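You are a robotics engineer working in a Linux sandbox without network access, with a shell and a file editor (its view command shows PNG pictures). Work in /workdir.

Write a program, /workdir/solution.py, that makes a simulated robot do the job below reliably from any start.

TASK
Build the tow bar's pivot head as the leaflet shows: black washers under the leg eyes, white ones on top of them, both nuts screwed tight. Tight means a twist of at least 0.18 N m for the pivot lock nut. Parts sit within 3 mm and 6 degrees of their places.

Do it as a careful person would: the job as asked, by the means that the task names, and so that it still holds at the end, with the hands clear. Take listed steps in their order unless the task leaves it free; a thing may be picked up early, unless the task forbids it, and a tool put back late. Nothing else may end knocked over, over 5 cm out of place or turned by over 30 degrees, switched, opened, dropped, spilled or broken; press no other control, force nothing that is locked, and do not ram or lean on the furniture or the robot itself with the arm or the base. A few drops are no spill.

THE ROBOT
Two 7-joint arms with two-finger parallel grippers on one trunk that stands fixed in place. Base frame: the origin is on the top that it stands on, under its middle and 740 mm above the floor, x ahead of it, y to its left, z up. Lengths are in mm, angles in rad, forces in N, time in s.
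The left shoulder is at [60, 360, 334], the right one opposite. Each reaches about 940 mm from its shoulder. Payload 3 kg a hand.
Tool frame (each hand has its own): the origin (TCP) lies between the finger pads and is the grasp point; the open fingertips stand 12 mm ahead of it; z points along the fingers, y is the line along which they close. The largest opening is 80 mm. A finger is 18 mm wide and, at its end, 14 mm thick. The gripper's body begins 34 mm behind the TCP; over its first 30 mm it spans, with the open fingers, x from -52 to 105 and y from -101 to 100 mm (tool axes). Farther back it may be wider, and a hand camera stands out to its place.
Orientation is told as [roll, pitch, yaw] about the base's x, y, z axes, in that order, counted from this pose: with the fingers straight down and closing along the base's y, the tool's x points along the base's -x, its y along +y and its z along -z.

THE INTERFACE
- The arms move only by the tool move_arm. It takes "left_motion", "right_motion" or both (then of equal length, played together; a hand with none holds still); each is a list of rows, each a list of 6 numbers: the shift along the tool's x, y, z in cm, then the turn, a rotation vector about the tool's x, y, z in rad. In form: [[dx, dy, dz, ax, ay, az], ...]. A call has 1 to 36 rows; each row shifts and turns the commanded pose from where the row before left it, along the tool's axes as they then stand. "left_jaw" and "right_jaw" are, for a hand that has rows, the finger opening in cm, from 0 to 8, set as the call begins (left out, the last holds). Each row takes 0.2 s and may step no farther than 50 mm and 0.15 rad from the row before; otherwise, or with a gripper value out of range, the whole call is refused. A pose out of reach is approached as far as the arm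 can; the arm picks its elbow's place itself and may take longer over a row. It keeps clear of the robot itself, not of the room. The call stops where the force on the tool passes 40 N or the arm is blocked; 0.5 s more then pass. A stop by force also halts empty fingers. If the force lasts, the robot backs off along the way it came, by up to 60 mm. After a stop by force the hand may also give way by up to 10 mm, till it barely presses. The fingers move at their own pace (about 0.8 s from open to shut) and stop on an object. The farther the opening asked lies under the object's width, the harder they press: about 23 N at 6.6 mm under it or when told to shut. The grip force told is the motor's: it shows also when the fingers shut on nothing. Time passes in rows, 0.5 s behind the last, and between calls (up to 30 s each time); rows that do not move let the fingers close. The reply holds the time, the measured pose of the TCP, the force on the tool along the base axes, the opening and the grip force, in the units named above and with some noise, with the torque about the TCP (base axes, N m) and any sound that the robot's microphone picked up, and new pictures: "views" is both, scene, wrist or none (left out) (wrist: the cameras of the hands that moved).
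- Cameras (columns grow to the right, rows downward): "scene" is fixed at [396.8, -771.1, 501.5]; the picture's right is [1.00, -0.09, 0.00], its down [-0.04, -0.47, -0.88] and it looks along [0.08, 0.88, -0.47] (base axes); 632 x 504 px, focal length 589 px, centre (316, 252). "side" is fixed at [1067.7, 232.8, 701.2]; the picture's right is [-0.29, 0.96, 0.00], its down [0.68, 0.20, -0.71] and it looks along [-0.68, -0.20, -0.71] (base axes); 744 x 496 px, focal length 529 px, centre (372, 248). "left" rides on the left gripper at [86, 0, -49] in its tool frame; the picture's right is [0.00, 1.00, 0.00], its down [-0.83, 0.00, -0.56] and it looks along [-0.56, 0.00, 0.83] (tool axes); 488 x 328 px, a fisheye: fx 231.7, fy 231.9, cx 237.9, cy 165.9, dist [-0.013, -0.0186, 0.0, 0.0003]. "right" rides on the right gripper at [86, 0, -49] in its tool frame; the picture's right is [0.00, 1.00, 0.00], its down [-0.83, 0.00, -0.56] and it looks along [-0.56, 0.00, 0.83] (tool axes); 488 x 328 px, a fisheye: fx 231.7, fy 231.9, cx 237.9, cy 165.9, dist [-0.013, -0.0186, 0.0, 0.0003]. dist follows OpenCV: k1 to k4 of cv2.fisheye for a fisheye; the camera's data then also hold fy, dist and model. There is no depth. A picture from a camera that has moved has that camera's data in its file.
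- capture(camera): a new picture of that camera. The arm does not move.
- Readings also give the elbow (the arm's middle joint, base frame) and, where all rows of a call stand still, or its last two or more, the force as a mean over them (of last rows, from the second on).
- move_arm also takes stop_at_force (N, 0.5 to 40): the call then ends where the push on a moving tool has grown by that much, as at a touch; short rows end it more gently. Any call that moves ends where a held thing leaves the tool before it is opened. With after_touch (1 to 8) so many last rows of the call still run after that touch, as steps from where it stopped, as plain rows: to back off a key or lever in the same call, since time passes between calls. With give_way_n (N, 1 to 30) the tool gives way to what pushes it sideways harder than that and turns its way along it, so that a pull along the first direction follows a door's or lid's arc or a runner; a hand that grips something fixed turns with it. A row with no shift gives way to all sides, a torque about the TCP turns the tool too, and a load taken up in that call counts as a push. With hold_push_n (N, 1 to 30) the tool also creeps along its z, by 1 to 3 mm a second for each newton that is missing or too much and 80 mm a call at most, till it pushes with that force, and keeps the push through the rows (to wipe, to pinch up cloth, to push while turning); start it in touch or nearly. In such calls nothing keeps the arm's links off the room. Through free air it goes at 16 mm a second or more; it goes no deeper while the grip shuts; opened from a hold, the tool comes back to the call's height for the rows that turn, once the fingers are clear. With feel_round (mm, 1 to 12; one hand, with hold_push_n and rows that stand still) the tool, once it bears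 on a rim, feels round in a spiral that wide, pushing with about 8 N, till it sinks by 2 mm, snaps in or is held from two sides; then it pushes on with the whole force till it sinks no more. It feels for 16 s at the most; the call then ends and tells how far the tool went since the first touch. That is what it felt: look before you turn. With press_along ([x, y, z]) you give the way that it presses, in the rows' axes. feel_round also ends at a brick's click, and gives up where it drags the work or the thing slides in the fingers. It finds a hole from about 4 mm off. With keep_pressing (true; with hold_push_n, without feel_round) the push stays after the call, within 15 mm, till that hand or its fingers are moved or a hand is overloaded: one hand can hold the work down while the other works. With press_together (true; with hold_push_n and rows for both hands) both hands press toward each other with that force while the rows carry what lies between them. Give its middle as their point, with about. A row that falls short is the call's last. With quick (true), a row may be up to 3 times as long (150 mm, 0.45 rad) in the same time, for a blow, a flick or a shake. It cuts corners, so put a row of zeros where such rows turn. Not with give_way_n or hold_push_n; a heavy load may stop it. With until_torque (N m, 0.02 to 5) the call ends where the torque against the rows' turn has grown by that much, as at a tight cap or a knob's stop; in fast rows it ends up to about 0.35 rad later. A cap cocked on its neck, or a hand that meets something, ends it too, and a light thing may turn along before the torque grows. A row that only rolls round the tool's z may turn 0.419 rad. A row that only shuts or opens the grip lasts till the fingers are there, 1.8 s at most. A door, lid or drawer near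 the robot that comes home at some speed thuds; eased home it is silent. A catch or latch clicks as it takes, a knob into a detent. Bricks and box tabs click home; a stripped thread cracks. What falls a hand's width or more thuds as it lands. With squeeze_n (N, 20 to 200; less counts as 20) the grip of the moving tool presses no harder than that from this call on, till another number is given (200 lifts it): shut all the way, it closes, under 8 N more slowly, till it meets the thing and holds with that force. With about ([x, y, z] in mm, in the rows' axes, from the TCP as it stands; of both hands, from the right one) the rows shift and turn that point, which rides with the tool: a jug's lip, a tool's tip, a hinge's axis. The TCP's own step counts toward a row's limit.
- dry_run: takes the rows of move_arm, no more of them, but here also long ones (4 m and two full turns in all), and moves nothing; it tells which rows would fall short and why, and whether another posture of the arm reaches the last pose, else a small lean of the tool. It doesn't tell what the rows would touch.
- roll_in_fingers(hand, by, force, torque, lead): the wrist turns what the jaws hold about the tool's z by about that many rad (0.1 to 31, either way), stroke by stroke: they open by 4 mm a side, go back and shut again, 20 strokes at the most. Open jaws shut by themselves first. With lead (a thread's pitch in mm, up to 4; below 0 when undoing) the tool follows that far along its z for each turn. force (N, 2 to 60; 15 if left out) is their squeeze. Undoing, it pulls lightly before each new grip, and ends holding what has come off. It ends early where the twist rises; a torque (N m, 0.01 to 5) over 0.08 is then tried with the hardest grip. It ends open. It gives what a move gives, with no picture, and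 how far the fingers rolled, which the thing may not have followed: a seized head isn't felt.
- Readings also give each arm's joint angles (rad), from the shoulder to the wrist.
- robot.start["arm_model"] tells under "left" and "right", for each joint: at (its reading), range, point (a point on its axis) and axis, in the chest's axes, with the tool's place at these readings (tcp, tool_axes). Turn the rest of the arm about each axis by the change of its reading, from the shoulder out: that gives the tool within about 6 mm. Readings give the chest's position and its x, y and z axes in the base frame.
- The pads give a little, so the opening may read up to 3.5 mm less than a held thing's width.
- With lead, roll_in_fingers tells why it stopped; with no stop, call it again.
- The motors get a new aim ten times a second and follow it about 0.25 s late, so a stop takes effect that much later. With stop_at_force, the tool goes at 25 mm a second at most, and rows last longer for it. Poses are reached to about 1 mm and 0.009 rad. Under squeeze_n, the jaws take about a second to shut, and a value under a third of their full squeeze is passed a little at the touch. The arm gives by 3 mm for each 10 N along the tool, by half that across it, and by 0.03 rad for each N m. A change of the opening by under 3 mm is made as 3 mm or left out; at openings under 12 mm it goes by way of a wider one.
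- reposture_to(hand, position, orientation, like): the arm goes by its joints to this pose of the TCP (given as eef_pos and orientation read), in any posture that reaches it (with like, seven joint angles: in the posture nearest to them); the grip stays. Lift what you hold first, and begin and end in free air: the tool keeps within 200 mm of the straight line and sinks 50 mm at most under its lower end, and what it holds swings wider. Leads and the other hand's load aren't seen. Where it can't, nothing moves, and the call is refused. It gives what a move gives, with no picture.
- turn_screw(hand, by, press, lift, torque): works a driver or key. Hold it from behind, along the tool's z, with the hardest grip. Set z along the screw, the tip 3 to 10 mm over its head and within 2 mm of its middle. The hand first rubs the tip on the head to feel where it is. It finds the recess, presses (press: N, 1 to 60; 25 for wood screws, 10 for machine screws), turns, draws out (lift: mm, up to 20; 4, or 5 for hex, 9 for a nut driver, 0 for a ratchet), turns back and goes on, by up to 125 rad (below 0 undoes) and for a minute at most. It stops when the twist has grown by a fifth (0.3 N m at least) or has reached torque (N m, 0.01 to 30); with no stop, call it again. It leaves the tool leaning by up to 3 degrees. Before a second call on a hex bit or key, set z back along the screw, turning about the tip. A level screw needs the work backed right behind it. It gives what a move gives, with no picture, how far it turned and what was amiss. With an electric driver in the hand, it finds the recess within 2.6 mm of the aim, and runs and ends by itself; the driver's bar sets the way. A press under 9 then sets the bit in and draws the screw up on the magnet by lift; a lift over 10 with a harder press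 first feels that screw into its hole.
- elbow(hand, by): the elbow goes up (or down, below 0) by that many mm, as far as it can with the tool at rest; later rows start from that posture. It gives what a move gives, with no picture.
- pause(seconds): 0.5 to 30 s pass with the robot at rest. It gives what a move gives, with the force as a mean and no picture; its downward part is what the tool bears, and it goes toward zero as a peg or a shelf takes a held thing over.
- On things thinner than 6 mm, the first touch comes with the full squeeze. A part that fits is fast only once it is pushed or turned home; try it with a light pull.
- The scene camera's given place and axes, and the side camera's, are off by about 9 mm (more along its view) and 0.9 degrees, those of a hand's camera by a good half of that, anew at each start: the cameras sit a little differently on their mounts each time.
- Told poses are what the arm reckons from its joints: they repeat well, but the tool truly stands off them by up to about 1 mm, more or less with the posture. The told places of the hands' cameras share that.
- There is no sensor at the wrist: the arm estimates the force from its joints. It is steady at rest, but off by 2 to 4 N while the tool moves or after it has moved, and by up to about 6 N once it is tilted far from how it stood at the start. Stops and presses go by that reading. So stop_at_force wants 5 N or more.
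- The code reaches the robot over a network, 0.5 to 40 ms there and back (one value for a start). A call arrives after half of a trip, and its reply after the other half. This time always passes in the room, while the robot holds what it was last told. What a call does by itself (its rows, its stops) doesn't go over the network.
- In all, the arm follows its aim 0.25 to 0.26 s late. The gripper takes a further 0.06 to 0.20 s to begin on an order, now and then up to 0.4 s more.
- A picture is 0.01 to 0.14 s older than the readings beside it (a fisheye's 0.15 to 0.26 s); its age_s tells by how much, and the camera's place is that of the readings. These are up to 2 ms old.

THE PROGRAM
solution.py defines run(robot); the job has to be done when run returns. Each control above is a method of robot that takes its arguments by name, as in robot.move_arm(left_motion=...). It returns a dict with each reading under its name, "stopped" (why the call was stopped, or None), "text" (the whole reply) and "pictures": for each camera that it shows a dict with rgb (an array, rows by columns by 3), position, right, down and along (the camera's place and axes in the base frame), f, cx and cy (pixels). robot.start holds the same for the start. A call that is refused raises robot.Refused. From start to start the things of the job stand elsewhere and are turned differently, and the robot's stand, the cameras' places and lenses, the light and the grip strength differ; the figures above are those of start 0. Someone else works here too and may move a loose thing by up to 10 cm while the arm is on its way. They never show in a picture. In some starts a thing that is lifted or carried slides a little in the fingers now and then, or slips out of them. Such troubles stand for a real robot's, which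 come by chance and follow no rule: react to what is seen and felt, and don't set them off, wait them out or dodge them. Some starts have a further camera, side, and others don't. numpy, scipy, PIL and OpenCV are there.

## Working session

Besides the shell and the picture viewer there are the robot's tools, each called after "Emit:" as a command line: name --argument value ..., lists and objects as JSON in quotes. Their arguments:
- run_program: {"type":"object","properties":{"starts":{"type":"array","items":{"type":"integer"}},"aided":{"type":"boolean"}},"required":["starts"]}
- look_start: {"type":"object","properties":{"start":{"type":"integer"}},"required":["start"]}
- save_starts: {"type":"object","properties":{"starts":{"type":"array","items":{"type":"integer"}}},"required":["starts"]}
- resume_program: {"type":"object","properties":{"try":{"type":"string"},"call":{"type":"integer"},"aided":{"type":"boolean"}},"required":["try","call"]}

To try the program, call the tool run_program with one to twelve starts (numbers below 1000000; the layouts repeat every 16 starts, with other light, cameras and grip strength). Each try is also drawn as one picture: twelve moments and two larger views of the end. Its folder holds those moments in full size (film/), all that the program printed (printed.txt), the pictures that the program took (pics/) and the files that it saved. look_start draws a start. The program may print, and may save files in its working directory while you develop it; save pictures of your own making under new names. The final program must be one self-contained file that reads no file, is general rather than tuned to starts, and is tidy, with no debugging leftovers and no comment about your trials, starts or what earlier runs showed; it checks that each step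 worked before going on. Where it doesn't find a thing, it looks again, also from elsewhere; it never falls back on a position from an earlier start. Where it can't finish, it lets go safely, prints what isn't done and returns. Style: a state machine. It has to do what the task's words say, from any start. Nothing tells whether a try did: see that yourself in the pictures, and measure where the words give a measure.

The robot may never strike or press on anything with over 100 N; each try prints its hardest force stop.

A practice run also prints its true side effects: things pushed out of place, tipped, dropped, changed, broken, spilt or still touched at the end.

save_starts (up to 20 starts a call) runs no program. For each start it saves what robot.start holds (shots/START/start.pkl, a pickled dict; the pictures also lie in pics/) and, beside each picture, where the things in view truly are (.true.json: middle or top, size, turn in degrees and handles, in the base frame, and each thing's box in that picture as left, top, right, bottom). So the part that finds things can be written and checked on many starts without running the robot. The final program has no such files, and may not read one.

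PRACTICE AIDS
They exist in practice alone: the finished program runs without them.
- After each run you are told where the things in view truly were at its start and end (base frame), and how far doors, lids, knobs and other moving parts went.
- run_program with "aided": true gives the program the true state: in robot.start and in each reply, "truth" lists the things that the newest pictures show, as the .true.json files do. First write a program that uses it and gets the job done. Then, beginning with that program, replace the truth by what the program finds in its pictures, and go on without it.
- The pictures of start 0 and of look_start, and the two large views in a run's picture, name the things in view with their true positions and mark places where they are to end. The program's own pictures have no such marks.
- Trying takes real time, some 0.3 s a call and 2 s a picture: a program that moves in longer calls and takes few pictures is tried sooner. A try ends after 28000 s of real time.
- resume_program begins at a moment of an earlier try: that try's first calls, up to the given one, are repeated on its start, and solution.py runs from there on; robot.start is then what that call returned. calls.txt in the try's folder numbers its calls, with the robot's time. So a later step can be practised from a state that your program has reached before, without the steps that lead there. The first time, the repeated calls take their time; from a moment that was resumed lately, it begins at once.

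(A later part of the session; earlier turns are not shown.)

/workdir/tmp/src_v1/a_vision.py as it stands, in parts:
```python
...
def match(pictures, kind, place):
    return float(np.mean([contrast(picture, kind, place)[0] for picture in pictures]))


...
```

```bash
cd /workdir; cat src/c_job.py | sed -n 1,470p
```

```text
# ---------------------------------------------------------------------------------------------
# The job
# ---------------------------------------------------------------------------------------------

@dataclass(frozen=True)
class Step:
    """A part to be put on the yoke, in the yoke's frame."""
    kind: Kind
    x: float          # of its hole
    seat: float       # height of its underside once it is in place
    entry: float      # height of the pin, bolt or bushing that it has to fit over
    home: float       # once its underside is lower than this, it is well on
    yaw: float = 0.0


def pair(kind, seat, entry, home, splay=0.0):
    return [Step(kind, side * BOLT_X, seat, entry, home, side * splay) for side in (1, -1)]


LEG_STEPS = pair(LEG, 16, BUSHING_TOP, 21, SPLAY)
STEPS = [Step(BUMPER, 0, 12, PIN_TOP, 20),
         *pair(BUSHING, 12, BOLT_TOP, 18),
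         *pair(BLACK, 12, BUSHING_TOP, 34),
         *LEG_STEPS,
         *pair(WHITE, 39, BUSHING_TOP, 46),
         Step(PLATE, 0, 43, BOLT_TOP, 46),
         *pair(WASHER, 51, BOLT_TOP, 56),
         *pair(NUT, 54, BOLT_TOP, 68)]

# Camera places (x, y) and the hand's yaw that together cover the bench in front of the robot.
SCAN = [(525, 295, -45), (290, 130, -45), (120, -75, -45), (225, -190, -45), (420, 0, -45),
        (600, 200, -45), (330, -90, -135), (390, -305, -225), (580, -115, -225), (415, 5, -215)]
SCAN_ROUNDS = [(280, 0, 0), (215, 0, 0), (240, 50, 40), (190, 20, -60)]  # height and shift

LOWEST_TCP = BOLT_TOP - 31.5  # any lower, and the gripper's body would meet a bolt
THREAD_START, THREAD_LEAD = 66.2, 2.0
WRIST_SWING = 130
PLAY = 11.0                   # how much wider than a part the jaws open for it
TIGHT = 0.18


class State(Enum):
    PREPARE = auto()
    SURVEY = auto()
    CALIBRATE = auto()
    CHOOSE = auto()
    INSPECT = auto()
    GRASP = auto()
    CARRY = auto()
    INSERT = auto()
    SCREW = auto()
    TIGHTEN = auto()
    RELEASE = auto()
    PRESS = auto()
    VERIFY = auto()
    STRAIGHTEN = auto()
    HOOK = auto()
    NUDGE = auto()
    SET_DOWN = auto()
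    RECOVER = auto()
    SEARCH = auto()
    LOCATE = auto()
    FINISH = auto()
    GIVE_UP = auto()


class Stuck(Exception):
    """The job cannot go on."""


class Job:
    """One method for each state; each returns the state that follows."""

    def __init__(self, robot):
        self.robot, self.arm = robot, Arm(robot)
        self.mount, self.bench = np.zeros(6), None  # the camera's mount error, the bench's colour
        self.yoke, self.leaflet = None, None
        self.done, self.tries = 0, Counter()        # steps done, attempts within the present one
        self.scan, self.leads = [], {}              # the last survey, places where parts may lie
        self.emptied, self.ruled_out = [], []       # where parts were taken, or looked for in vain
        self.sought = STEPS[0].kind                 # the kind of part that is being fetched
        self.kind, self.part = self.sought, None    # how it lies, and where
        self.close_ups, self.looks = [], 0
        self.grip, self.held = Grip(0), None        # how it is taken, its place in the hand
        self.felt_home = False
        self.flats = NUT.width                      # the jaws' opening on the nut's flats
        self.leg = None                             # the place of a leg that stands askew
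        self.faults = []

    def run(self):
        state = State.PREPARE
        while state:
            state = watch(self, state)  #D
            try:
                state = getattr(self, state.name.lower())()
            except Exception as trouble:  # whatever it is, the hand must let go safely
                note(__import__("traceback").format_exc())  #D
                self.faults.append(str(trouble))
                state = None if state is State.GIVE_UP else State.GIVE_UP

    # ----- what the states share -----

    @property
    def step(self):
        return STEPS[self.done]

    def attempt(self, what, limit):
        """Counts an attempt within the present step and tells how many came before it."""
        self.tries[what] += 1
        if self.tries[what] > limit:
            raise Stuck(f"could not {what}")
        return self.tries[what] - 1

    def seat_of(self, step):
        return np.array([*point_of(self.yoke, (step.x, 0, step.seat)), self.yoke[3] + step.yaw, 0, 0])

    def bodies(self, steps):
        """For each step, points that span its part when that is in its place."""
        return [point_of(self.seat_of(step), step.kind.hull) for step in steps]

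    def obstacles(self):
        """Points on the robot, the yoke, the mounted parts and the leaflet."""
        fixed = [step for step in STEPS[:self.done] if self.leg is None or step != self.leg_step()]
        points = [ROBOT_POINTS, *(body[len(body) // 2::3] for body in self.bodies(fixed))]
        if self.yoke is not None:
            points.append(point_of(self.yoke, YOKE_POINTS))
        if self.leaflet:
            points.append(leaflet_points(*self.leaflet))
        return np.vstack(points)

    def forearm_room(self, pose):
        """How far the forearm's end keeps from the leaflet, should the elbow swing it that way."""
        if not self.leaflet:
            return np.inf
        return np.linalg.norm(leaflet_points(*self.leaflet) - pose.back(WRIST).p, axis=1).min() - FOREARM

    def under_legs(self, point, margin):
        """Whether a point of the bench is within that margin of where the legs go."""
        return np.hypot(*(np.vstack(self.bodies(LEG_STEPS))[:, :2] - point[:2]).T).min() < margin

    def on_bench(self, point):
        """Whether a point lies where the work is done: within reach and before the leaflet."""
        if self.leaflet and (point[:3] - self.leaflet[0]) @ self.leaflet[1] > -10:
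            return False
        return apart(point, SHOULDER) < REACH + 30 and apart(point, OTHER_SHOULDER) > 85

    def holds(self):
        """Whether the jaws stand as far apart as the part is wide."""
        return -self.kind.give < self.arm.width - self.grip.width < 2.5

    def underside(self):
        """The height of the held part's underside."""
        return self.arm.p[2] + self.arm.axes[2] @ self.held[:3]

    def picture(self):
        """The last picture, less what the part in the hand hides."""
        picture = Picture(self.arm.shot, self.mount, self.bench)
        if self.held is None:
            return picture
        load = self.arm.p + point_of(self.held, self.kind.hull) @ self.arm.axes.T
        return picture.without(picture.silhouette(load))

    def loose_in(self, picture):
        """The same picture, less what is on the yoke by now and could be taken for the part sought."""
        hidden = np.zeros(picture.clear.shape, bool)
        for step, body in zip(STEPS, self.bodies(STEPS[:self.done])):
            colours = {step.kind.colour, self.sought.colour}
            if step.kind is PLATE:
                hidden &= ~picture.silhouette(body * (1, 1, 0) + DECK * UP)
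            elif step.kind is self.sought or colours.isdisjoint({"red", "orange"}):
                hidden |= picture.silhouette(body)
        plate, tube, *bolts = (picture.silhouette(point_of(self.yoke, body)) for body in YOKE_BODIES)
        return picture.without(hidden | np.any(bolts, axis=0)).on_dark(plate | tube)

    def on_deck(self, point):
        """Whether a point lies over the yoke's tube or the top plate."""
        x, y, _ = (point - self.yoke[:3]) @ axes_of(self.yoke)
        return -30 < y < 170 and abs(x) < (80 if y < 50 else 30)

    def way_to(self, goal, opening, then=()):
        """A path to the goal that clears the room and that the arm can follow, or None."""
        if not all(within_reach(pose) and self.forearm_room(pose) > -50 for pose in (goal, *then)):
            return None
        here, room, boxes = self.arm.pose, self.obstacles(), hand_boxes(opening)
        if (clearance(goal, boxes, room) < 3
                or any(clearance(pose, boxes, above_tips(pose, room)) < 2 for pose in then)):
            return None
        lowest = 65
        if self.held is not None:
            load = point_of(self.held, self.kind.hull)
            boxes = np.vstack([boxes, [[load.min(axis=0), load.max(axis=0)]]])
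            lowest = max(lowest, 50 - load[:, 2].min())
        heights = sorted({max(here.p[2], goal.p[2], z) for z in (lowest, lowest + 45, 200)})
        ways = [[here.at(z), goal.at(z)] for z in heights]
        if self.yoke is not None:
            hub, middle = point_of(self.yoke, (0, 0, heights[-1])), easy_yaw(self.yoke)
            turn = [Pose(hub, np.clip(end.yaw, middle - 145, middle + 145), end.lean)
                    for end in (here, goal)]
            ways.append([here.at(hub[2]), *turn, goal.at(hub[2])])
        if min(apart(end.p, OTHER_SHOULDER) for end in (here, goal)) < CRAMPED + 60:
            ways += [[*way_out(here, lowest, z, slant), *way_out(goal, lowest, z)[::-1]]
                     for slant, z in product((0, 0.25) if here.p[2] < lowest else (0,), heights)]
        least = min(7, *(clearance(pose, boxes, room) - 1 for pose in (here, goal)))
        for way in ways:
            if (all(clearance(pose, boxes, room) > max(least, 1) for pose in between(way, 15, 8))
                    and self.arm.can_go([*way, goal, *then])):
                return [*way, goal]
        return None

    def travel(self, goal, opening=None, then=(), look=True):
        """Goes to the goal, if there is a way, and takes a picture there."""
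        if self.held is not None and not self.holds():
            return False
        self.arm.take_place()
        way = self.way_to(goal, opening or self.arm.width, then)
        jaws = {"left_jaw": opening / 10} if opening else {}
        pace = 40 if self.held is None else 25
        return bool(way) and self.arm.move(*way, look=look, step=pace, **jaws)

    def look_at(self, target, height, angles, yaw=None, unlike=None):
        """A picture of the target from the first side and angle that the hand can take up."""
        yaw = self.arm.pose.yaw if yaw is None else yaw
        turns = (0, -30, 30, -60, 60, -90, 90, -120, 120, -150, 150, 180)
        poses = [wound(view(target, yaw + turn, height + lift, angle, aside))
                 for aside, lift, angle, turn in product((0, 35, -35), (0, 50), angles, turns)]
        for pose in sorted(poses, key=lambda pose: grazes_mast(pose) or self.forearm_room(pose) < -10):
            sight = unit(pose.p + pose.axes @ LENS - target)
            if unlike and sight @ unit(unlike.p - target) > np.cos(np.radians(18)):
                continue
            if self.travel(pose):
                return self.picture()
        return None

    def look_twice(self, target, height, angles, yaw=None):
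        """Pictures of the target from up to two directions."""
        first = self.look_at(target, height, angles, yaw)
        second = first and self.look_at(target, height, angles[::-1], unlike=first)
        return [picture for picture in (first, second) if picture]

    def leads_for(self, kind):
        """The places, each with a score, at which a part of that kind may still lie."""
        if kind not in self.leads:
            self.leads[kind] = []
            self.add_leads(kind, list(map(self.loose_in, self.scan)), 0.03, self.emptied)
        return self.leads[kind]

    def add_leads(self, kind, pictures, least, barred=()):
        """Notes where the pictures may show such a part, upright or fallen, low or on the yoke."""
        for form in (kind, *FALLEN.get(kind, ())):
            for place, score in finds(pictures, form, 5) + finds(pictures, form, 8, DECK, self.on_deck):
                score *= 1 if form is kind else 0.5
                is_new = all(apart(place, other) > 22 for other in barred)
                if score > least and is_new and self.on_bench(place):
                    self.leads_for(kind).append((place, score))

    def drop_leads(self, place):
        leads = self.leads_for(self.sought)
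        leads[:] = [lead for lead in leads if apart(lead[0], place) > 22]

    def rule_out(self, *places):
        """Gives up these places and turns to the next likeliest."""
        for place in places:
            self.ruled_out.append(place)
            self.drop_leads(place)
        return State.CHOOSE

    def follow_yoke(self, pictures):
        """Corrects the yoke's place by these pictures; tells whether they show it there."""
        low, parts = YOKE.edges[:, 2] < BUSHING_TOP, self.bodies(STEPS[:self.done])
        parts += [point_of(self.yoke, body) for body in YOKE_BODIES[1:]]
        views = []
        for picture in pictures:
            hidden = np.any([picture.silhouette(part) for part in parts], axis=0)
            views += [(picture, YOKE.edges[~low]), (picture.without(hidden), YOKE.edges[low])]
        yoke, share = adjust(lambda at: [(*each, at) for each in views], self.yoke,
                             YOKE.leeway(1.5, 0, 0.6), (4, 3, 2, 1.5))
        note("  yoke", (yoke - self.yoke)[[0, 1, 3]], share, pic=True)  #D
        if share > 0.35:
            self.yoke = yoke
        return share > 0.35

    def take_up(self, place):
        """Notes that the part at this place is in the hand now."""
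        arm = self.arm
        self.held = place_from((place[:3] - arm.p) @ arm.axes, arm.axes.T @ axes_of(place))
        self.drop_leads(self.part)
        self.emptied.append(self.part)

    def let_go(self):
        self.arm.set_jaws(max(self.grip.width + PLAY, self.arm.width))
        self.held = None

    # ----- finding the yoke -----

    def prepare(self):
        """Turns the idle arm out of the way."""
        self.arm.park_other()
        self.arm.set_jaws(60)
        return State.SURVEY

    def survey(self):
        """Takes pictures all over the bench, each round from other places."""
        earlier = self.attempt("find the next part", 6) + (self.done > 0)
        height, *shift = SCAN_ROUNDS[earlier % len(SCAN_ROUNDS)]
        shots = []
        for x, y, yaw in SCAN:
            if self.travel(view(np.array([x + shift[0], y + shift[1], 0.0]), yaw, height, 0)):
                shots.append(self.arm.shot)
            else: note("no survey from", x, y)  #D
        if not shots:
            return State.SURVEY
        if self.bench is None:
            self.bench = bench_colour(shots)
        self.scan = [Picture(shot, self.mount, self.bench) for shot in shots]
        self.leads, self.emptied, self.ruled_out = {}, [], []
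        return State.CALIBRATE if self.yoke is None else State.CHOOSE

    def calibrate(self):
        """Measures the yoke's place and the camera's mount together, from three sides."""
        rough, score = best(finds(self.scan, YOKE, 1))
        if score < 0.15:
            return State.SURVEY
        self.yoke = rough * (1, 1, 0, 1, 0, 0)
        self.leaflet = find_leaflet(self.scan, self.yoke)
        target = point_of(self.yoke, (0, 40, 30))
        sides = [[self.look_at(target, height, [angle], self.yoke[3] + turn) for height, angle in views]
                 for turn, views in ((-180, ((200, 22), (135, 30))), (-90, ((200, 38), (140, 28))),
                                     (0, ((200, 22), (135, 30))))]
        high, low = ([picture for picture in row if picture] for row in zip(*sides))
        far = [p for p in self.scan if apart(p.p, target) < 260 and p.shows(p.project(target))]

        def scene(pictures):
            return lambda at: [(p.with_mount(at[6:]), YOKE.edges, at[:6]) for p in pictures]

        guess, spread = np.append(self.yoke, self.mount), [10, 10, 0, 3, 0, 0, 6, 6, 6, 0.6, 0.6, 0.6]
        values = adjust(scene(far + high), guess, spread, (14, 14, 14, 10, 8, 6))[0]
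        values, share = adjust(scene(far + high + low), guess, spread,
                               (8, 6, 4, 3, 2, 1.5, 1.5), values)
        note("calibrated", self.yoke[[0, 1, 3]], values, share, len(high), len(low), self.bench)  #D
        if share < 0.6:
            self.yoke = None
            return State.SURVEY
        self.yoke, self.mount = values[:6], values[6:]
        self.scan = [picture.with_mount(self.mount) for picture in self.scan + high]
        self.leaflet = find_leaflet(self.scan, self.yoke) or self.leaflet
        note("leaflet", *(self.leaflet or ()))  #D
        return State.CHOOSE

    # ----- fetching a part -----

    def choose(self):
        """Picks the likeliest place of the next part, or of a washer that the legs would cover."""
        if self.done == len(STEPS):
            return State.FINISH
        self.looks = 0
        if self.step == LEG_STEPS[0]:
            self.sought = WASHER
            self.part, score = best(lead for lead in self.leads_for(WASHER)
                                    if self.under_legs(lead[0], 40))
            if score > 0.15:
                return State.INSPECT
        self.sought = self.step.kind
        self.part, score = best(self.leads_for(self.sought))
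        note(self.sought.name, [(round(s, 2), *p[:2].round().astype(int).tolist()) for p, s in sorted(self.leads[self.sought], key=lambda l: -l[1])[:3]])  #D
        if self.part is None or score < 0.12 and (self.emptied or len(self.ruled_out) > 10):
            return State.SURVEY
        return State.INSPECT

    def inspect(self):
        """Measures the part from two sides, and makes sure that it is what it seemed."""
        sought, middle = self.sought, self.sought.bounds.mean(axis=0)
        self.attempt(f"make out a {sought.name}", 90)
        facing = bearing(-axes_of(self.part)[:, 2]) if tilt_of(self.part) > 20 else self.arm.pose.yaw
        yaw, self.looks = facing + (0, 60, -60, 180)[self.looks], self.looks + 1
        first = self.look_at(point_of(self.part, middle), 160, (22, 32, 42), yaw)
        if not first:
            return self.rule_out(self.part)
        first, roughs = self.loose_in(first), {}
        for kind in (sought, *FALLEN.get(sought, ())):
            near = [m for m in blobs(first, kind, self.part[2], 12) if apart(m, self.part) < 25]
            roughs[kind] = best(make_out(first, kind, m) for m in [self.part[:3], *near])
        rough, score = best(roughs.values())
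        second = score > 0.04 and self.look_at(point_of(rough, middle), 115, (42, 20, 48), unlike=first)
        if not second:
            note("  nothing there", score, pic=True)  #D
            self.add_leads(sought, [first], 0.12, self.ruled_out)
            return self.rule_out(self.part)
        self.close_ups = [first, self.loose_in(second)]
        fits = {kind: measure(self.close_ups, kind, roughs[kind][0]) for kind in roughs}
        self.kind, quality = best((kind, fits[kind][1] - 0.15 * (kind is not sought)) for kind in fits)
        if quality > 1.05:
            self.drop_leads(self.part)
            self.part = fits[self.kind][0]
            self.leads_for(sought).append((self.part, 1.0))
            return State.GRASP
        if quality > 0.6 and self.looks < 3 + (quality > 0.9):
            self.part = rough
            return State.INSPECT
        self.add_leads(sought, self.close_ups, 0.12, self.ruled_out)
        return self.rule_out(self.part, rough)

    def grasps(self):
        """Grips and the hand's poses for them, those with most room for the hand first."""
        kind, place = self.kind, self.part
        grips, turn, origin = kind.grips, place[3], point_of(place, kind.tips * UP)
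        if kind is NUT:
            turn = flats_of_nut(self.close_ups, place)
        elif kind.thin and tilt_of(place) > 8:
            turn, grips = bearing(axes_of(place)[:, 2]), [Grip(kind.width, side) for side in (0, 180)]
            drop = kind.width / 2 * np.sin(np.radians(tilt_of(place)))
            origin = place[:3] + 6 * heading(turn) - min(4, drop - 1) * UP
        room, ranked = self.obstacles(), []
        is_awkward = kind is not self.sought or self.forearm_room(Pose(origin, 0)) < 0
        for grip, lean in product(grips, (0, -25, -45) + (7, 14) * bool(is_awkward)):
            if kind.thin and lean and grip.shift:
                continue  # the pads' corners would squeeze the ring out
            yaw = turn + grip.side
            foot = origin + axes_of(place) @ (0, grip.y, grip.rise) + grip.shift * heading(yaw)
            corner = 9 * np.sign(lean) - 1.3 / np.tan(np.radians(2 * lean)) if kind.thin and lean else 0
            pose = wound(Pose(foot, yaw, lean))
            pose = pose.moved(pose.axes @ (corner, 0, TIP))
            ranked.append((self.drawbacks(grip, pose, foot, room), grip, pose))
        return [entry[1:] for entry in sorted(ranked, key=lambda entry: entry[0])]

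    def drawbacks(self, grip, pose, foot, room):
        """A cost for all that speaks against taking the part in this way."""
        kind, usual, opening = self.kind, self.kind.grips[0], grip.width + PLAY
        across = np.linspace(grip.width / 2 + 3, opening / 2 + 15, 8)
        prints = grid(np.linspace(-10, 10, 9), np.append(across, -across), [self.part[2] - foot[2]])
        pictures = self.close_ups + self.scan if kind.lies else self.close_ups
        in_the_way = clutter(pictures, foot + prints @ Pose(foot, pose.yaw).axes.T)
        return (in_the_way + 0.7 * ramp(in_the_way, 0.03, 0.15) * (foot[2] < LEVELS[-1])
                + 0.1 * crowding(self.close_ups + self.scan, hand_at(pose))
                + 0.3 * ramp(clearance(pose, hand_boxes(opening), above_tips(pose, room)), 25, 3)
                + ramp(self.forearm_room(pose), 0, -50)
                + 1.2 * abs(axes_of(self.part)[:, 2] @ pose.axes[:, 1])
                + abs(grip.y - usual.y) / 90 + 0.1 * bool(grip.shift) + grip.rise / 15
                + 0.4 * (grip.width != usual.width) * (1 + self.tries[f"lay the {kind.name} down"])
                + 0.25 * (kind is LEG and grip.side > 0)
                - pose.lean / (40 if pose.lean < 0 else 100) + abs(pose.yaw - self.arm.pose.yaw) / 2000
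                + 0.7 * self.tries[self.mark(grip, pose)])

    def heights(self):
        """The heights of points all over the part as it lies."""
        return point_of(self.part, self.kind.hull)[:, 2]

    def spot(self):
        """The part's place, coarsely, to count the attempts made there."""
        return tuple(np.round(self.part[:2] / 40))

    def mark(self, grip, pose):
        """What tells one way of coming down on the part from the others."""
        return self.spot(), grip.y, round(pose.yaw / 15) % 12

    def grasp(self):
        """Comes down on the part by touch and grips it."""
        kind, arm, overshoot = self.kind, self.arm, max(-self.kind.tips, 0)
        earlier, misses = self.attempt(f"grip the {self.sought.name}", 40), self.tries[self.spot()]
        may_hook = kind.thin and self.heights().min() < LEVELS[-1] + 2
        if may_hook and misses > 1 and earlier % 2 == 0:
            return State.HOOK
        if not may_hook and misses > 3 and earlier % 7 == 6:
            return State.NUDGE
        for self.grip, pose in self.grasps():
            way_up = UP if kind.thin else pose.axes[:, 2]
            way_down = [pose.moved(28 * way_up), pose.moved(overshoot * UP)]
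            if self.travel(pose.back(35), self.grip.width + PLAY, way_down):
                break
```

```bash
cd /workdir; cat src/c_job.py | sed -n 470,930p
```

```text
                break
        else:
            return State.HOOK if may_hook else State.NUDGE
        place, share = fit([self.picture()], kind, self.part, kind.leeway(1.5, 0, 1))
        note("  above", pose.p, pose.yaw, pose.lean, "moved", place - self.part, share, pic=True)  #D
        if share < 0.33 or apart(place, self.part) > 3:
            return State.CHOOSE
        pose, self.part = pose.moved(place[:3] - self.part[:3]), place
        if arm.home_in(pose.moved(28 * way_up)) and not arm.lower(19, way_up, step=3):
            arm.lower(9, way_up, step=1)
        note("  down", arm.p - pose.p, bool(arm.reply["stopped"]), arm.reply["left_contact_force"])  #D
        leeway = 2.2 + overshoot * (tilt_of(place) < 8) if kind.thin or kind is self.sought else 6
        if arm.p[2] - pose.p[2] > leeway:
            self.tries.update([self.spot(), self.mark(self.grip, pose)])
            arm.move(pose.moved(35 * way_up), step=10)
            return State.CHOOSE
        arm.ease()
        arm.set_jaws(0, gently=kind.thin)
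        self.take_up(place)
        note("  gripped", arm.width, arm.reply["left_grip_force"], self.held)  #D
        self.held[1], self.held[4] = 0, 0
        self.held[3] = 30 * round(self.held[3] / 30) if kind.period else 0
        if not self.holds():
            self.tries.update([self.spot(), self.mark(self.grip, pose)])
            return State.RECOVER
        arm.move(arm.pose.moved(15 * way_up), step=5)
        return State.CARRY if kind is self.step.kind and abs(self.held[5]) < 8 else State.SET_DOWN

    # ----- putting it on -----

    def see_in_hand(self, picture, leeway):
        """Finds the part between the fingers; tells the share of its edges that fit."""
        inside = picture.in_hand(self.arm.p, self.arm.axes)
        spread = np.array(self.kind.leeway(1, 0.5, 1, 2)) * leeway
        place, share = fit([inside], self.kind, self.held, spread, (2 * leeway + 1, 2.5, 2, 1.5))
        note("  in hand", place, "moved", place - self.held, share)  #D
        return place, share

    def hand_over_seat(self, height):
        """The hand's poses that hold the part level over its seat, its underside at that height."""
        origin = point_of(self.yoke, (self.step.x, 0, height))
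        if self.kind.period:
            yaws = self.step.yaw - self.held[3] + np.arange(0, 360, self.kind.period)
        else:
            yaws = (180 if self.step.x > 0 else 0) + np.array([0, -15, 15, -30, 30, 180])
        poses = [Pose(origin, self.yoke[3] + yaw, self.held[5]) for yaw in yaws]
        return [wound(pose.moved(-pose.axes @ self.held[:3])) for pose in poses]

    def carry(self):
        """Brings the part over its seat, and checks its place in the hand and the yoke's."""
        self.attempt(f"bring the {self.kind.name} to the yoke", 16)
        if not any(map(self.travel, self.hand_over_seat(BOLT_TOP + 28))):
            return State.SET_DOWN
        picture = self.picture()
        held, share = self.see_in_hand(picture, 1)
        if share < 0.4:
            held, share = best(self.see_in_hand(picture, leeway) for leeway in (1, 3, 6))
        if share > 0.3:
            self.held = held
        if share <= 0.3 or abs(held[5]) > (4 if self.kind is NUT else 8):
            return State.SET_DOWN
        return State.INSERT if self.follow_yoke([picture]) else State.LOCATE

    def insert(self):
        """Lowers the part over its pin or bolt, feeling for the hole where it catches."""
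        earlier = self.attempt(f"fit the {self.kind.name}", 10)
        step, arm, self.felt_home = self.step, self.arm, False
        above = min(self.hand_over_seat(step.entry + 3), key=lambda pose: abs(pose.yaw - arm.pose.yaw))
        clear = above.moved((BOLT_TOP - step.entry) * UP)
        bottom = max(above.p[2] - (step.entry + 3 - step.seat) - 1.5, LOWEST_TCP)
        if arm.move(clear, step=8) and step.entry < BOLT_TOP:
            arm.lower(BOLT_TOP - step.entry - 3, step=4)
        if self.holds() and not arm.reply["stopped"] and arm.home_in(above):
            for again in range(3):
                if again:
                    arm.feel_for_hole(3)
                    note("  felt", self.underside(), (arm.p - above.p)[:2], arm.reply["left_contact_force"])  #D
                for reach, pace in ((6, 1), (80, 2)):
                    left = arm.pose.p[2] - bottom
                    if left > 0.3 and self.holds() and arm.lower(min(reach, left), step=pace):
                        break
                note("  lowered", self.underside(), bool(arm.reply["stopped"]), arm.reply["left_contact_force"], (arm.p - above.p)[:2])  #D
                if not self.holds():
                    break
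                if self.underside() < step.home and (again or step.kind is not NUT):
                    self.felt_home = True
                    return State.SCREW if step.kind is NUT else State.RELEASE
        if not self.holds():
            return State.RECOVER
        arm.move(arm.pose.at(clear.p[2]), step=5)
        return State.SET_DOWN if self.kind.thin or earlier % 2 else State.CARRY

    def turn_nut(self, angle, **controls):
        """Turns the nut on by up to that angle, with a new grip first if the wrist needs room."""
        arm, middle = self.arm, easy_yaw(self.arm.p)
        if arm.pose.yaw - (middle - WRIST_SWING) < 12:
            arm.set_jaws(NUT.width + PLAY)
            arm.roll(-60 * ((middle + WRIST_SWING - arm.pose.yaw) // 60))
            arm.set_jaws(0)
        return arm.roll(min(angle, arm.pose.yaw - (middle - WRIST_SWING)), THREAD_LEAD, **controls)

    def jaws_forced(self, by):
        """Whether the nut, by holding fast, has forced the jaws so far apart."""
        self.flats = min(self.flats, self.arm.width)
        return self.arm.width > self.flats + by

    def screw(self):
        """Runs the nut down till it is nearly on its washer."""
        self.flats = self.arm.width
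        left = (min(self.underside(), THREAD_START) - self.step.seat - 0.7) / THREAD_LEAD * 360
        while left > 2 and self.holds() and not self.jaws_forced(0.5):
            self.attempt("run the nut down", 120)
            left -= self.turn_nut(left, until_torque=0.2)
            note("  stroke", left, self.underside(), self.arm.width, self.arm.reply["left_contact_force"], self.arm.reply["stopped"])  #D
        return State.TIGHTEN

    def tighten(self):
        """Turns on in small steps till the nut forces the jaws apart, and measures the twist."""
        arm, earlier = self.arm, self.attempt("tighten the nut", 12)
        turned = 0
        while turned < 750 and not self.jaws_forced(0.45):
            if arm.width < NUT.width - NUT.give:
                return State.RECOVER
            self.turn_nut(3)
            turned += 3
        spread, twist = arm.width - self.flats, arm.twist()
        arm.set_jaws(NUT.width + PLAY)
        twist -= arm.twist()
        note("  tight", turned // 3, twist, spread, self.flats, self.underside())  #D
        if twist < TIGHT + 0.07 and earlier < 5:
            arm.roll(-4.5 * spread - 2)
            arm.set_jaws(0)
            return State.TIGHTEN
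        if twist < TIGHT:
            self.faults.append(f"a nut took a twist of only {twist:.2f} N m")
        return State.RELEASE

    def release(self):
        """Opens the hand round the part, which is on its pin or bolt."""
        self.arm.ease()
        self.let_go()
        return State.PRESS if self.kind is WHITE else State.VERIFY

    def press(self):
        """Pushes the washer home with the fingertips, which also feel whether it is there."""
        arm, seated = self.arm, self.step.seat + self.kind.height + TIP
        arm.move(arm.pose.at(seated + 9), step=8)
        arm.set_jaws(28)
        for again in range(3):
            if again:
                arm.feel_for_hole(2.5)
            if arm.lower(arm.pose.p[2] - seated + 3.5):
                arm.move(arm.pose.moved(-3 * UP), step=1)
            note("  pressed", arm.p[2] - seated, arm.reply["left_contact_force"])  #D
            if arm.p[2] < seated + 1.9:
                break
        rise = arm.p[2] - seated
        self.felt_home = rise < 1.9
        return State.VERIFY if rise > -2.2 else State.SEARCH

    def verify(self):
        """Looks whether the part sits in its place, and the leg on that side points its way."""
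        step, kind = self.step, self.kind
        earlier = self.attempt(f"see the {kind.name} in its place", 12)
        self.arm.move(self.arm.pose.at(max(self.arm.pose.p[2], BOLT_TOP) + 25), step=10)
        target = point_of(self.yoke, (step.x, 0, step.seat + kind.height))
        yaw = self.yoke[3] + (180 if step.x > 0 else 0) + (0, 30, -30)[earlier % 3]
        pictures = self.look_twice(target, 170 - target[2], (38, 26, 14), yaw)
        if not pictures or not self.follow_yoke(pictures):
            return State.LOCATE
        self.leg = self.askew_leg(pictures)
        if self.leg is not None and earlier < 4:
            return State.STRAIGHTEN
        seat = self.seat_of(step)
        place, quality = assess(pictures, kind, seat, kind.leeway(1.5, 1, 3, 2))
        note("  seated", place - seat, quality, self.felt_home)  #D
        if quality < 0.65 or place[2] > seat[2] + 2.5 or not self.felt_home:
            guesses = (seat + (0, 0, rise, 0, 0, 0) for rise in range(4, 25, 4))
            caught, merit = best(assess(pictures, kind, guess, kind.leeway(2, 2, 4, 5))
                                 for guess in guesses)
            note("  caught?", caught - seat, merit)  #D
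            if merit > max(quality + 0.1, 0.85) and caught[2] > seat[2] + 3:
                self.part, self.close_ups = caught, pictures
                return State.GRASP
            if quality < 0.72 and earlier < 2:
                return State.VERIFY
            if quality < (0.5 if self.felt_home else 0.72):
                return State.SEARCH
        if self.leg is not None:
            self.faults.append("a leg stands askew")
        self.done, self.ruled_out, self.leg = self.done + 1, [], None
        self.tries.clear()
        return State.CHOOSE

    def leg_step(self):
        """The step that has put a leg on the present step's bolt, if any has."""
        begun = STEPS[:self.done + 1]
        return next((step for step in begun if step.kind is LEG and step.x == self.step.x), None)

    def askew_leg(self, pictures):
        """The place of the leg on the present step's bolt, if it does not point its way."""
        if not self.leg_step():
            return None
        seat = self.seat_of(self.leg_step())
        guesses = (seat + (0, 0, 0, turn, 0, 0) for turn in range(-24, 25, 6))
        leg, quality = best(assess(pictures, LEG, guess, LEG.leeway(0.7, 1, 3, 2)) for guess in guesses)
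        note("  leg", leg - seat, quality)  #D
        return leg if quality > 0.7 and abs(leg[3] - seat[3]) > 3 else None

    # ----- when something is amiss -----

    def straighten(self):
        """Takes a leg by its shank and swings it to where it belongs."""
        arm, grip = self.arm, (0, -62, LEG.tips + TIP)
        swing = self.seat_of(self.leg_step())[3] - self.leg[3]
        now = self.leg * (1, 1, 1, 1, 0, 0)
        for side in (90, -90):
            start = wound(Pose(point_of(now, grip), now[3] + side))
            end = Pose(point_of(now + (0, 0, 0, swing, 0, 0), grip), start.yaw + swing)
            if self.travel(start.back(25), LEG.width + 14, then=[start, end], look=False):
                if not arm.lower(25, step=3):
                    arm.set_jaws(0, gently=True)
                    arm.move(end, step=2)
                    arm.set_jaws(LEG.width + PLAY)
                break
        return State.VERIFY

    def come_over(self, height, choices):
        """Sets the jaws for each choice of paths in turn, and goes over the first that is free."""
        for opening, paths in choices.items():
            self.arm.set_jaws(opening)
            for path in paths:
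                if self.travel(path[0].moved(height * UP), then=path, look=False):
                    return path
        return None

    def roomiest(self, poses, opening, count):
        """So many of the poses within reach, those that keep the hand clearest."""
        room, boxes = self.obstacles(), hand_boxes(opening)
        poses = [pose for pose in poses if within_reach(pose) and self.forearm_room(pose) > -20]
        return sorted(poses, key=lambda pose: -clearance(pose, boxes, room))[:count]

    def bare_beside(self, pose, side, distances):
        """Whether a fingertip would find bare ground at these distances to one side of a pose."""
        prints = [grid(np.sign(pose.lean) * spaced(-10, 4, 2), side * (y + spaced(0, 8, 2)), [0])
                  for y in distances]
        return clutter(self.close_ups, pose.p + prints @ Pose(pose.p, pose.yaw).axes.T).max() < 0.12

    def hooks(self, opening):
        """Poses with one fingertip in a ring's hole and bare ground up to the other one."""
        lane = np.arange(self.kind.radius + 7, opening + 8, 7)
        hole, axis = np.append(self.part[:2], self.heights().min()), axes_of(self.part)[:, 2]
        yaws = [yaw for yaw in range(0, 360, 5) if abs(axis @ heading(yaw + 90)) < 0.17]
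        for lean in (-35, 17, -42):
            poses = [wound(Pose(hole, yaw, lean)) for yaw in yaws]
            poses = [pose.on_fingertip(opening, side) for pose, side in product(poses, (1, -1))
                     if self.bare_beside(pose, side, lane)]
            yield from ([pose] for pose in self.roomiest(poses, opening, 12))

    def hook(self):
        """Draws a ring that the hand cannot get at to itself by the hole, and grips it by the wall."""
        if self.attempt(f"get at the {self.kind.name}", 12) % 3 == 2:
            return State.NUDGE
        headroom = np.ptp(self.heights()) + 5
        path = self.come_over(headroom + 16, {30: self.hooks(30), 80: self.hooks(80)})
        if not path:
            return State.NUDGE
        arm, pose = self.arm, path[0]
        if arm.home_in(pose.moved(headroom * UP)) and not arm.lower(headroom - 4, step=1):
            arm.lower(6, step=1)
        note("  touch", pose.p, pose.yaw, pose.lean, arm.width, arm.p - pose.p, arm.reply["left_contact_force"])  #D
        arm.set_jaws(0, gently=True)
        note("  shut", arm.p - pose.p, arm.reply["left_contact_force"], arm.width)  #D
        wall = self.kind.radius - np.hypot(*self.kind.border[:, :2].T).min()
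        drawn = apart(pose.p, self.part) - self.kind.radius + wall / 2
        self.take_up(self.part + np.append(drawn * heading(bearing(pose.p - self.part[:3])), (0, 0, 0)))
        self.grip = Grip(wall)
        arm.move(arm.pose.moved(25 * UP), step=4)
        return State.SET_DOWN if self.holds() else State.RECOVER

    def slides(self, top):
        """Shifts that would take the part out into the open, the best first."""
        room = self.obstacles()
        room = room[room[:, 2] > self.part[2] + 2, :2]
        ways = np.array([heading(angle) for angle in range(0, 360, 20)])
        tracks = top + np.array([8, 16, 24, 32, 45])[:, None] * ways[:, None]
        gaps = np.linalg.norm(tracks[..., None, :2] - room, axis=-1).min(axis=-1)
        ground = tracks - self.kind.height * UP
        crowded = clutter(self.close_ups, ground[:, -2:-1] + self.patch(24))
        barred = ramp(clutter(self.close_ups, ground[:, -1:] + self.patch(6)), 0.03, 0.1)
        return 32 * ways[np.argsort(20 * crowded + 30 * barred - gaps.clip(0, 70).mean(axis=1))]

    def with_both_fingers(self, top, slides):
        """Paths on which the shut fingertips slide the part."""
        around = [top + 0.6 * min(self.kind.radius, 15) * heading(way) for way in range(0, 360, 45)]
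        for spots, leans in (([top], [0]), ([top], [-30]), (around, [-10, -20, -30, -40, 8, 16])):
            poses = [wound(Pose(spot, self.yoke[3] + yaw, lean)).on_fingertip(0, 0)
                     for spot, lean, yaw in product(spots, leans, range(0, 360, 15))]
            for slide, pose in product(slides, self.roomiest(poses, 1, 24)):
                yield [pose.moved(t * slide) for t in (0, 0.5, 1)]

    def with_one_finger(self, top, slides):
        """Paths for the wide open hand, rolled to keep the other finger off a tray's floor."""
        for slide, aside in product(slides, (4, 10)):
            start, poses = top + aside * from_idle_arm(top), []
            for yaw, side in product(range(0, 360, 5), (1, -1)):
                pose = wound(Pose(start, yaw, -38, 4 * side))
                track = (pose.moved(t * slide) for t in (0, 0.5, 1, 1.4))
                if all(self.bare_beside(each, side, (85, 95)) for each in track):
                    poses.append(pose.on_fingertip(80, side))
            for pose in self.roomiest(poses, 80, 4):
                yield [pose.moved(t * slide) for t in (0, 0.7, 1.4)]

    def nudge(self):
        """Presses the fingertips on a part that cannot be gripped, and slides it."""
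        earlier = self.attempt(f"move the {self.sought.name} into the open", 10)
        arm, top = self.arm, point_of(self.part, (0, self.kind.grips[0].y, self.kind.height))
        headroom = self.heights().max() - top[2] + 12
        slides = self.slides(top)
        path = self.come_over(headroom + 8, {
            1: self.with_both_fingers(top, np.roll(slides[:8], -2 * earlier, axis=0)),
            80: self.with_one_finger(top, np.roll(slides[:12], -earlier, axis=0))})
        if not path:
            return self.rule_out(self.part)
        if arm.home_in(path[0].moved(headroom * UP)) and arm.lower(headroom + 7):
            pressed = path[0].at(arm.p[2] - 1.5)
            arm.move(pressed, path[-1].at(pressed.p[2]), step=3, stop_at_force=14)
        note("  nudged", path[0].p, path[0].yaw, path[0].lean, path[-1].p - path[0].p, arm.p - path[0].p, arm.reply["left_contact_force"])  #D
        arm.move(arm.pose.moved(25 * UP), step=8)
        arm.set_jaws(self.kind.width + PLAY)
        self.drop_leads(self.part)
        return State.SEARCH

    def patch(self, margin):
        """Points that cover the ground that the part needs, with a margin for the fingers."""
        radius = margin + max(apart(point, (0, self.kind.grips[0].y)) for point in self.kind.hull)
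        points = grid(spaced(-radius, radius, 4), spaced(-radius, radius, 4), [0])
        return points[np.linalg.norm(points, axis=1) < radius]

    def bare_spots(self, patch, specks):
        """Places well apart where the last survey showed the patch bare, the roomiest first."""
        spots = point_of(self.yoke, grid(np.arange(-340, 341, 20), np.arange(-160, 201, 20), [0]))
        room, boxes, chosen = self.obstacles(), hand_boxes(60), []
        spots = spots[clutter(self.scan, spots[:, None] + patch) < specks]
        around = clutter(self.scan, spots[:, None] + grid(spaced(-80, 80, 5), spaced(-80, 80, 5), [0]))
        for spot in spots[np.argsort(around + np.linalg.norm(spots - self.arm.p, axis=1) / 4000)]:
            if (apart(spot, OTHER_SHOULDER) > CRAMPED + 50 and apart(spot, SHOULDER) < REACH - 70
                    and self.on_bench(spot) and self.forearm_room(Pose(spot, 0)) > 0
                    and all(apart(spot, other) > 40 for other in chosen)
                    and not (LEG_STEPS[0] in STEPS[:self.done + 1] and self.under_legs(spot, 65))
                    and any(clearance(Pose(spot + TIP * UP, self.yoke[3] + turn), boxes, room) > 15
                            for turn in (0, 90, 180))):
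                chosen.append(spot)
        return chosen

    def hand_laying(self, spot, yaw):
        """The hand's pose that lays the part on the spot: level, or tipped up if it has fallen over."""
        fallen = self.kind is not self.sought and self.grip.width == self.kind.width
        for lean in np.linspace(max(self.held[5] - 90 * fallen, -54), 0, 28):
            pose = wound(Pose(spot, yaw, lean))
            load = point_of(self.held, self.kind.hull) @ pose.axes.T
            middle = pose.axes @ point_of(self.held, (0, self.kind.grips[0].y, self.kind.height / 2))
            pose = pose.moved(-np.append(middle[:2], load[:, 2].min()))
            if hand_at(pose)[:, 2].min() > 6:
                break
        return pose

    def lay_on(self, spot, patch, allowed, yaw):
        """Lays the part down if the spot is still bare and the hand no more crowded than allowed."""
        arm, picture = self.arm, self.look_at(spot, 150, (16, 28))
        if picture: note("  bare?", spot, np.nansum(seen([picture], "clutter", spot + patch)) / len(patch), pic=True)  #D
        if not picture or np.nanmean(seen([picture], "clutter", spot + patch)) > 0.015 + allowed / 1000:
            return False
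        poses = [self.hand_laying(spot, yaw + turn) for turn in sorted(range(-180, 180, 15), key=abs)]
        note("  spot", spot, allowed, min(crowding([picture, *self.scan], hand_at(pose)) for pose in poses))  #D
        poses = [pose for pose in poses if self.forearm_room(pose) > 0
                 and crowding([picture, *self.scan], hand_at(pose)) <= allowed]
        if not any(self.travel(pose.moved(25 * UP), then=[pose.moved(5 * UP)], look=False)
                   for pose in poses):
            return False
        arm.lower(31)
        note("  set down", spot, arm.p, arm.pose.yaw, arm.pose.lean, bool(arm.reply["stopped"]))  #D
        place = place_from(arm.p + arm.axes @ self.held[:3], arm.axes @ axes_of(self.held))
        self.leads_for(self.sought).append((place * (1, 1, 0, 1, 0, 0), 1.1))
        self.let_go()
        arm.move(arm.pose.back(40), step=10)
        return True

    def set_down(self):
        """Lays the part on a bare spot, each time turned further, to be gripped anew when it is due."""
        yaw = self.arm.pose.yaw + 60 * self.attempt(f"lay the {self.kind.name} down", 10)
        for margin, allowed in ((24, 0), (24, 6), (14, 6), (14, 40), (6, 40)):
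            patch = self.patch(margin)
            for spot in self.bare_spots(patch, 0.01 + allowed / 1000)[:8]:
                if self.holds() and self.lay_on(spot, patch, allowed, yaw):
                    return State.CHOOSE
            if not self.holds():
                return State.RECOVER
        raise Stuck(f"found no bare spot for the {self.kind.name}")

    def recover(self):
        """Opens the hand, which has missed or lost the part."""
        self.attempt(f"keep hold of the {self.kind.name}", 10)
        note("  recover", self.arm.p, self.arm.width, extra=self.arm.reply)  #D
        self.felt_home = False
        off_seat = apart(self.arm.p, self.seat_of(self.step)) - np.hypot(self.grip.y, self.grip.shift)
        if self.kind is self.step.kind and off_seat < 6:
            return State.RELEASE
        self.let_go()
        self.arm.move(self.arm.pose.back(40), step=10)
        return State.SEARCH

    def search(self):
        """Looks about below the hand for a part that is no longer where it was."""
        self.attempt(f"find the {self.kind.name} again", 12)
        self.arm.move(self.arm.pose.at(max(self.arm.pose.p[2], BOLT_TOP + 25)), step=10)
        pictures = self.look_twice(self.arm.p * (1, 1, 0), 230, (32, 20, 8))
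        self.add_leads(self.sought, [self.loose_in(picture) for picture in pictures], 0.04)
        self.emptied, self.ruled_out = self.emptied + [self.arm.p], []
        note("  looked about", pic=True)  #D
        return State.CHOOSE

    def locate(self):
        """Finds the yoke anew where it is no longer seen in its place."""
        yaw = self.yoke[3] - 90 * (self.attempt("find the yoke again", 6) % 3)
        pictures = self.look_twice(point_of(self.yoke, (0, 40, 30)), 230, (30, 20, 8), yaw)
        guesses = [self.yoke, *(place * (1, 1, 0, 1, 0, 0) for place, _ in finds(pictures, YOKE, 3))]
        yoke, share = best(fit(pictures, YOKE, guess, YOKE.leeway(8, 0, 4), (10, 7, 5, 3, 2, 1.5))
                           for guess in guesses if pictures)
        note("  located", yoke, share, pic=True)  #D
        if share < 0.5:
            return State.RECOVER if self.held is not None and not self.holds() else State.LOCATE
        self.yoke = yoke
        return State.VERIFY if self.held is None else State.CARRY

    # ----- the end -----

    def finish(self):
        """Lifts the hand clear and tells the outcome."""
        self.arm.move(self.arm.pose.at(220))
        if self.faults:
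            print("The pivot head is put together, but", " and ".join(self.faults))
        else:
            print("The pivot head is built and both nuts are tight.")

    def give_up(self):
        """Tells what is not done, puts down what the hand holds and lifts it clear."""
        print(f"Stopped: {'; '.join(self.faults)}.",
              "Not done:", ", ".join(step.kind.name for step in STEPS[self.done:]))
        if self.held is not None and self.holds():
            self.arm.lower(max(self.underside(), 0) + 2, step=3)
        self.let_go()
        self.arm.move(self.arm.pose.at(max(self.arm.pose.p[2], 200)), step=15)


def run(robot):
    robot = Spy(robot)  #D
    Job(robot).run()
```

```bash
cd /workdir; python3 - <<'E'
import glob,re,collections
d=collections.defaultdict(list)
for f in glob.glob('runs/04[3-9]_*/log.txt')+glob.glob('runs/05*/log.txt'):
    st=None
    for l in open(f):
        m=re.match(r'VERIFY (\d+)',l)
        if m: st=int(m.group(1))
        m=re.match(r'  leg \[(.*)\] (\S+)',l)
        if m:
            v=[float(x) for x in m.group(1).split()]
            d[st].append((float(m.group(2)),v[3],f.split('/')[1]))
import numpy as np
for k in sorted(d):
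    q=np.array([x[0] for x in d[k]]); y=np.array([x[1] for x in d[k]])
    print(k,len(q),np.percentile(q,[0,5,25,50,100]).round(2),np.percentile(abs(y),[50,90,100]).round(1))
    print('    ',[x for x in d[k] if x[0]<0.75 or abs(x[1])>2.5])
E
```

```text
5 25 [0.99 1.14 1.19 1.23 1.33] [0.5 1.  4.2]
     [(1.26, -4.2, '046_start107')]
6 23 [1.15 1.16 1.18 1.2  1.27] [0.7 1.6 2.7]
     [(1.26, -2.7, '046_start108')]
7 24 [0.76 0.88 0.94 0.99 1.04] [1.  2.3 4.6]
     [(0.99, 4.6, '050_start126')]
8 23 [0.92 0.96 0.99 1.02 1.09] [1.1 2.  3. ]
     [(1.05, -3.0, '046_start108')]
10 23 [0.58 0.6  0.64 0.67 0.75] [0.9 1.8 2. ]
     [(0.71, -1.2, '046_start101'), (0.64, -0.4, '046_start105'), (0.71, -0.4, '046_start106'), (0.58, 0.0, '046_start102'), (0.68, 1.8, '046_start109'), (0.67, -0.9, '046_start118'), (0.68, -1.1, '046_start104'), (0.71, -0.3, '046_start96'), (0.66, -0.7, '046_start99'), (0.73, -0.4, '046_start100'), (0.62, -0.9, '046_start108'), (0.69, -1.9, '050_start121'), (0.68, -2.0, '050_start129'), (0.69, -0.3, '050_start130'), (0.64, -0.3, '050_start120'), (0.64, -1.7, '050_start122'), (0.63, 0.8, '050_start127'), (0.66, -1.6, '050_start134'), (0.69, 0.1, '050_start132'), (0.6, -0.8, '050_start126'), (0.65, -1.4, '050_start123'), (0.66, -1.0, '050_start125')]
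11 21 [0.61 0.63 0.66 0.68 0.77] [1.  2.3 9.4]
     [(0.67, -0.1, '046_start101'), (0.67, 0.7, '046_start105'), (0.61, 1.2, '046_start102'), (0.72, 1.6, '046_start109'), (0.67, -0.5, '046_start118'), (0.7, 1.1, '046_start104'), (0.7, 0.1, '046_start96'), (0.68, 0.3, '046_start99'), (0.73, -0.5, '050_start129'), (0.68, -1.0, '050_start130'), (0.66, 1.2, '050_start120'), (0.66, 1.8, '050_start122'), (0.63, -9.4, '051_start121'), (0.7, 0.5, '050_start127'), (0.63, 0.1, '050_start134'), (0.69, 0.1, '050_start132'), (0.68, 2.3, '050_start126'), (0.67, 1.0, '050_start123'), (0.66, 1.0, '050_start125')]
12 20 [0.68 0.7  0.71 0.74 0.79] [1.  1.9 2.4]
     [(0.68, -0.7, '046_start101'), (0.71, -0.2, '046_start105'), (0.7, 1.2, '046_start109'), (0.72, -1.1, '046_start118'), (0.74, -1.7, '046_start104'), (0.73, -1.1, '046_start99'), (0.74, -1.0, '046_start108'), (0.71, -0.5, '050_start130'), (0.72, -0.5, '050_start120'), (0.7, -2.4, '050_start122'), (0.73, -1.7, '050_start134'), (0.7, -0.0, '050_start132'), (0.74, -2.1, '050_start123')]
13 19 [0.69 0.73 0.75 0.77 0.81] [0.5 1.9 2.5]
     [(0.73, -0.3, '046_start118'), (0.74, 0.9, '046_start104'), (0.74, 0.3, '046_start99'), (0.69, 0.5, '050_start123')]
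```

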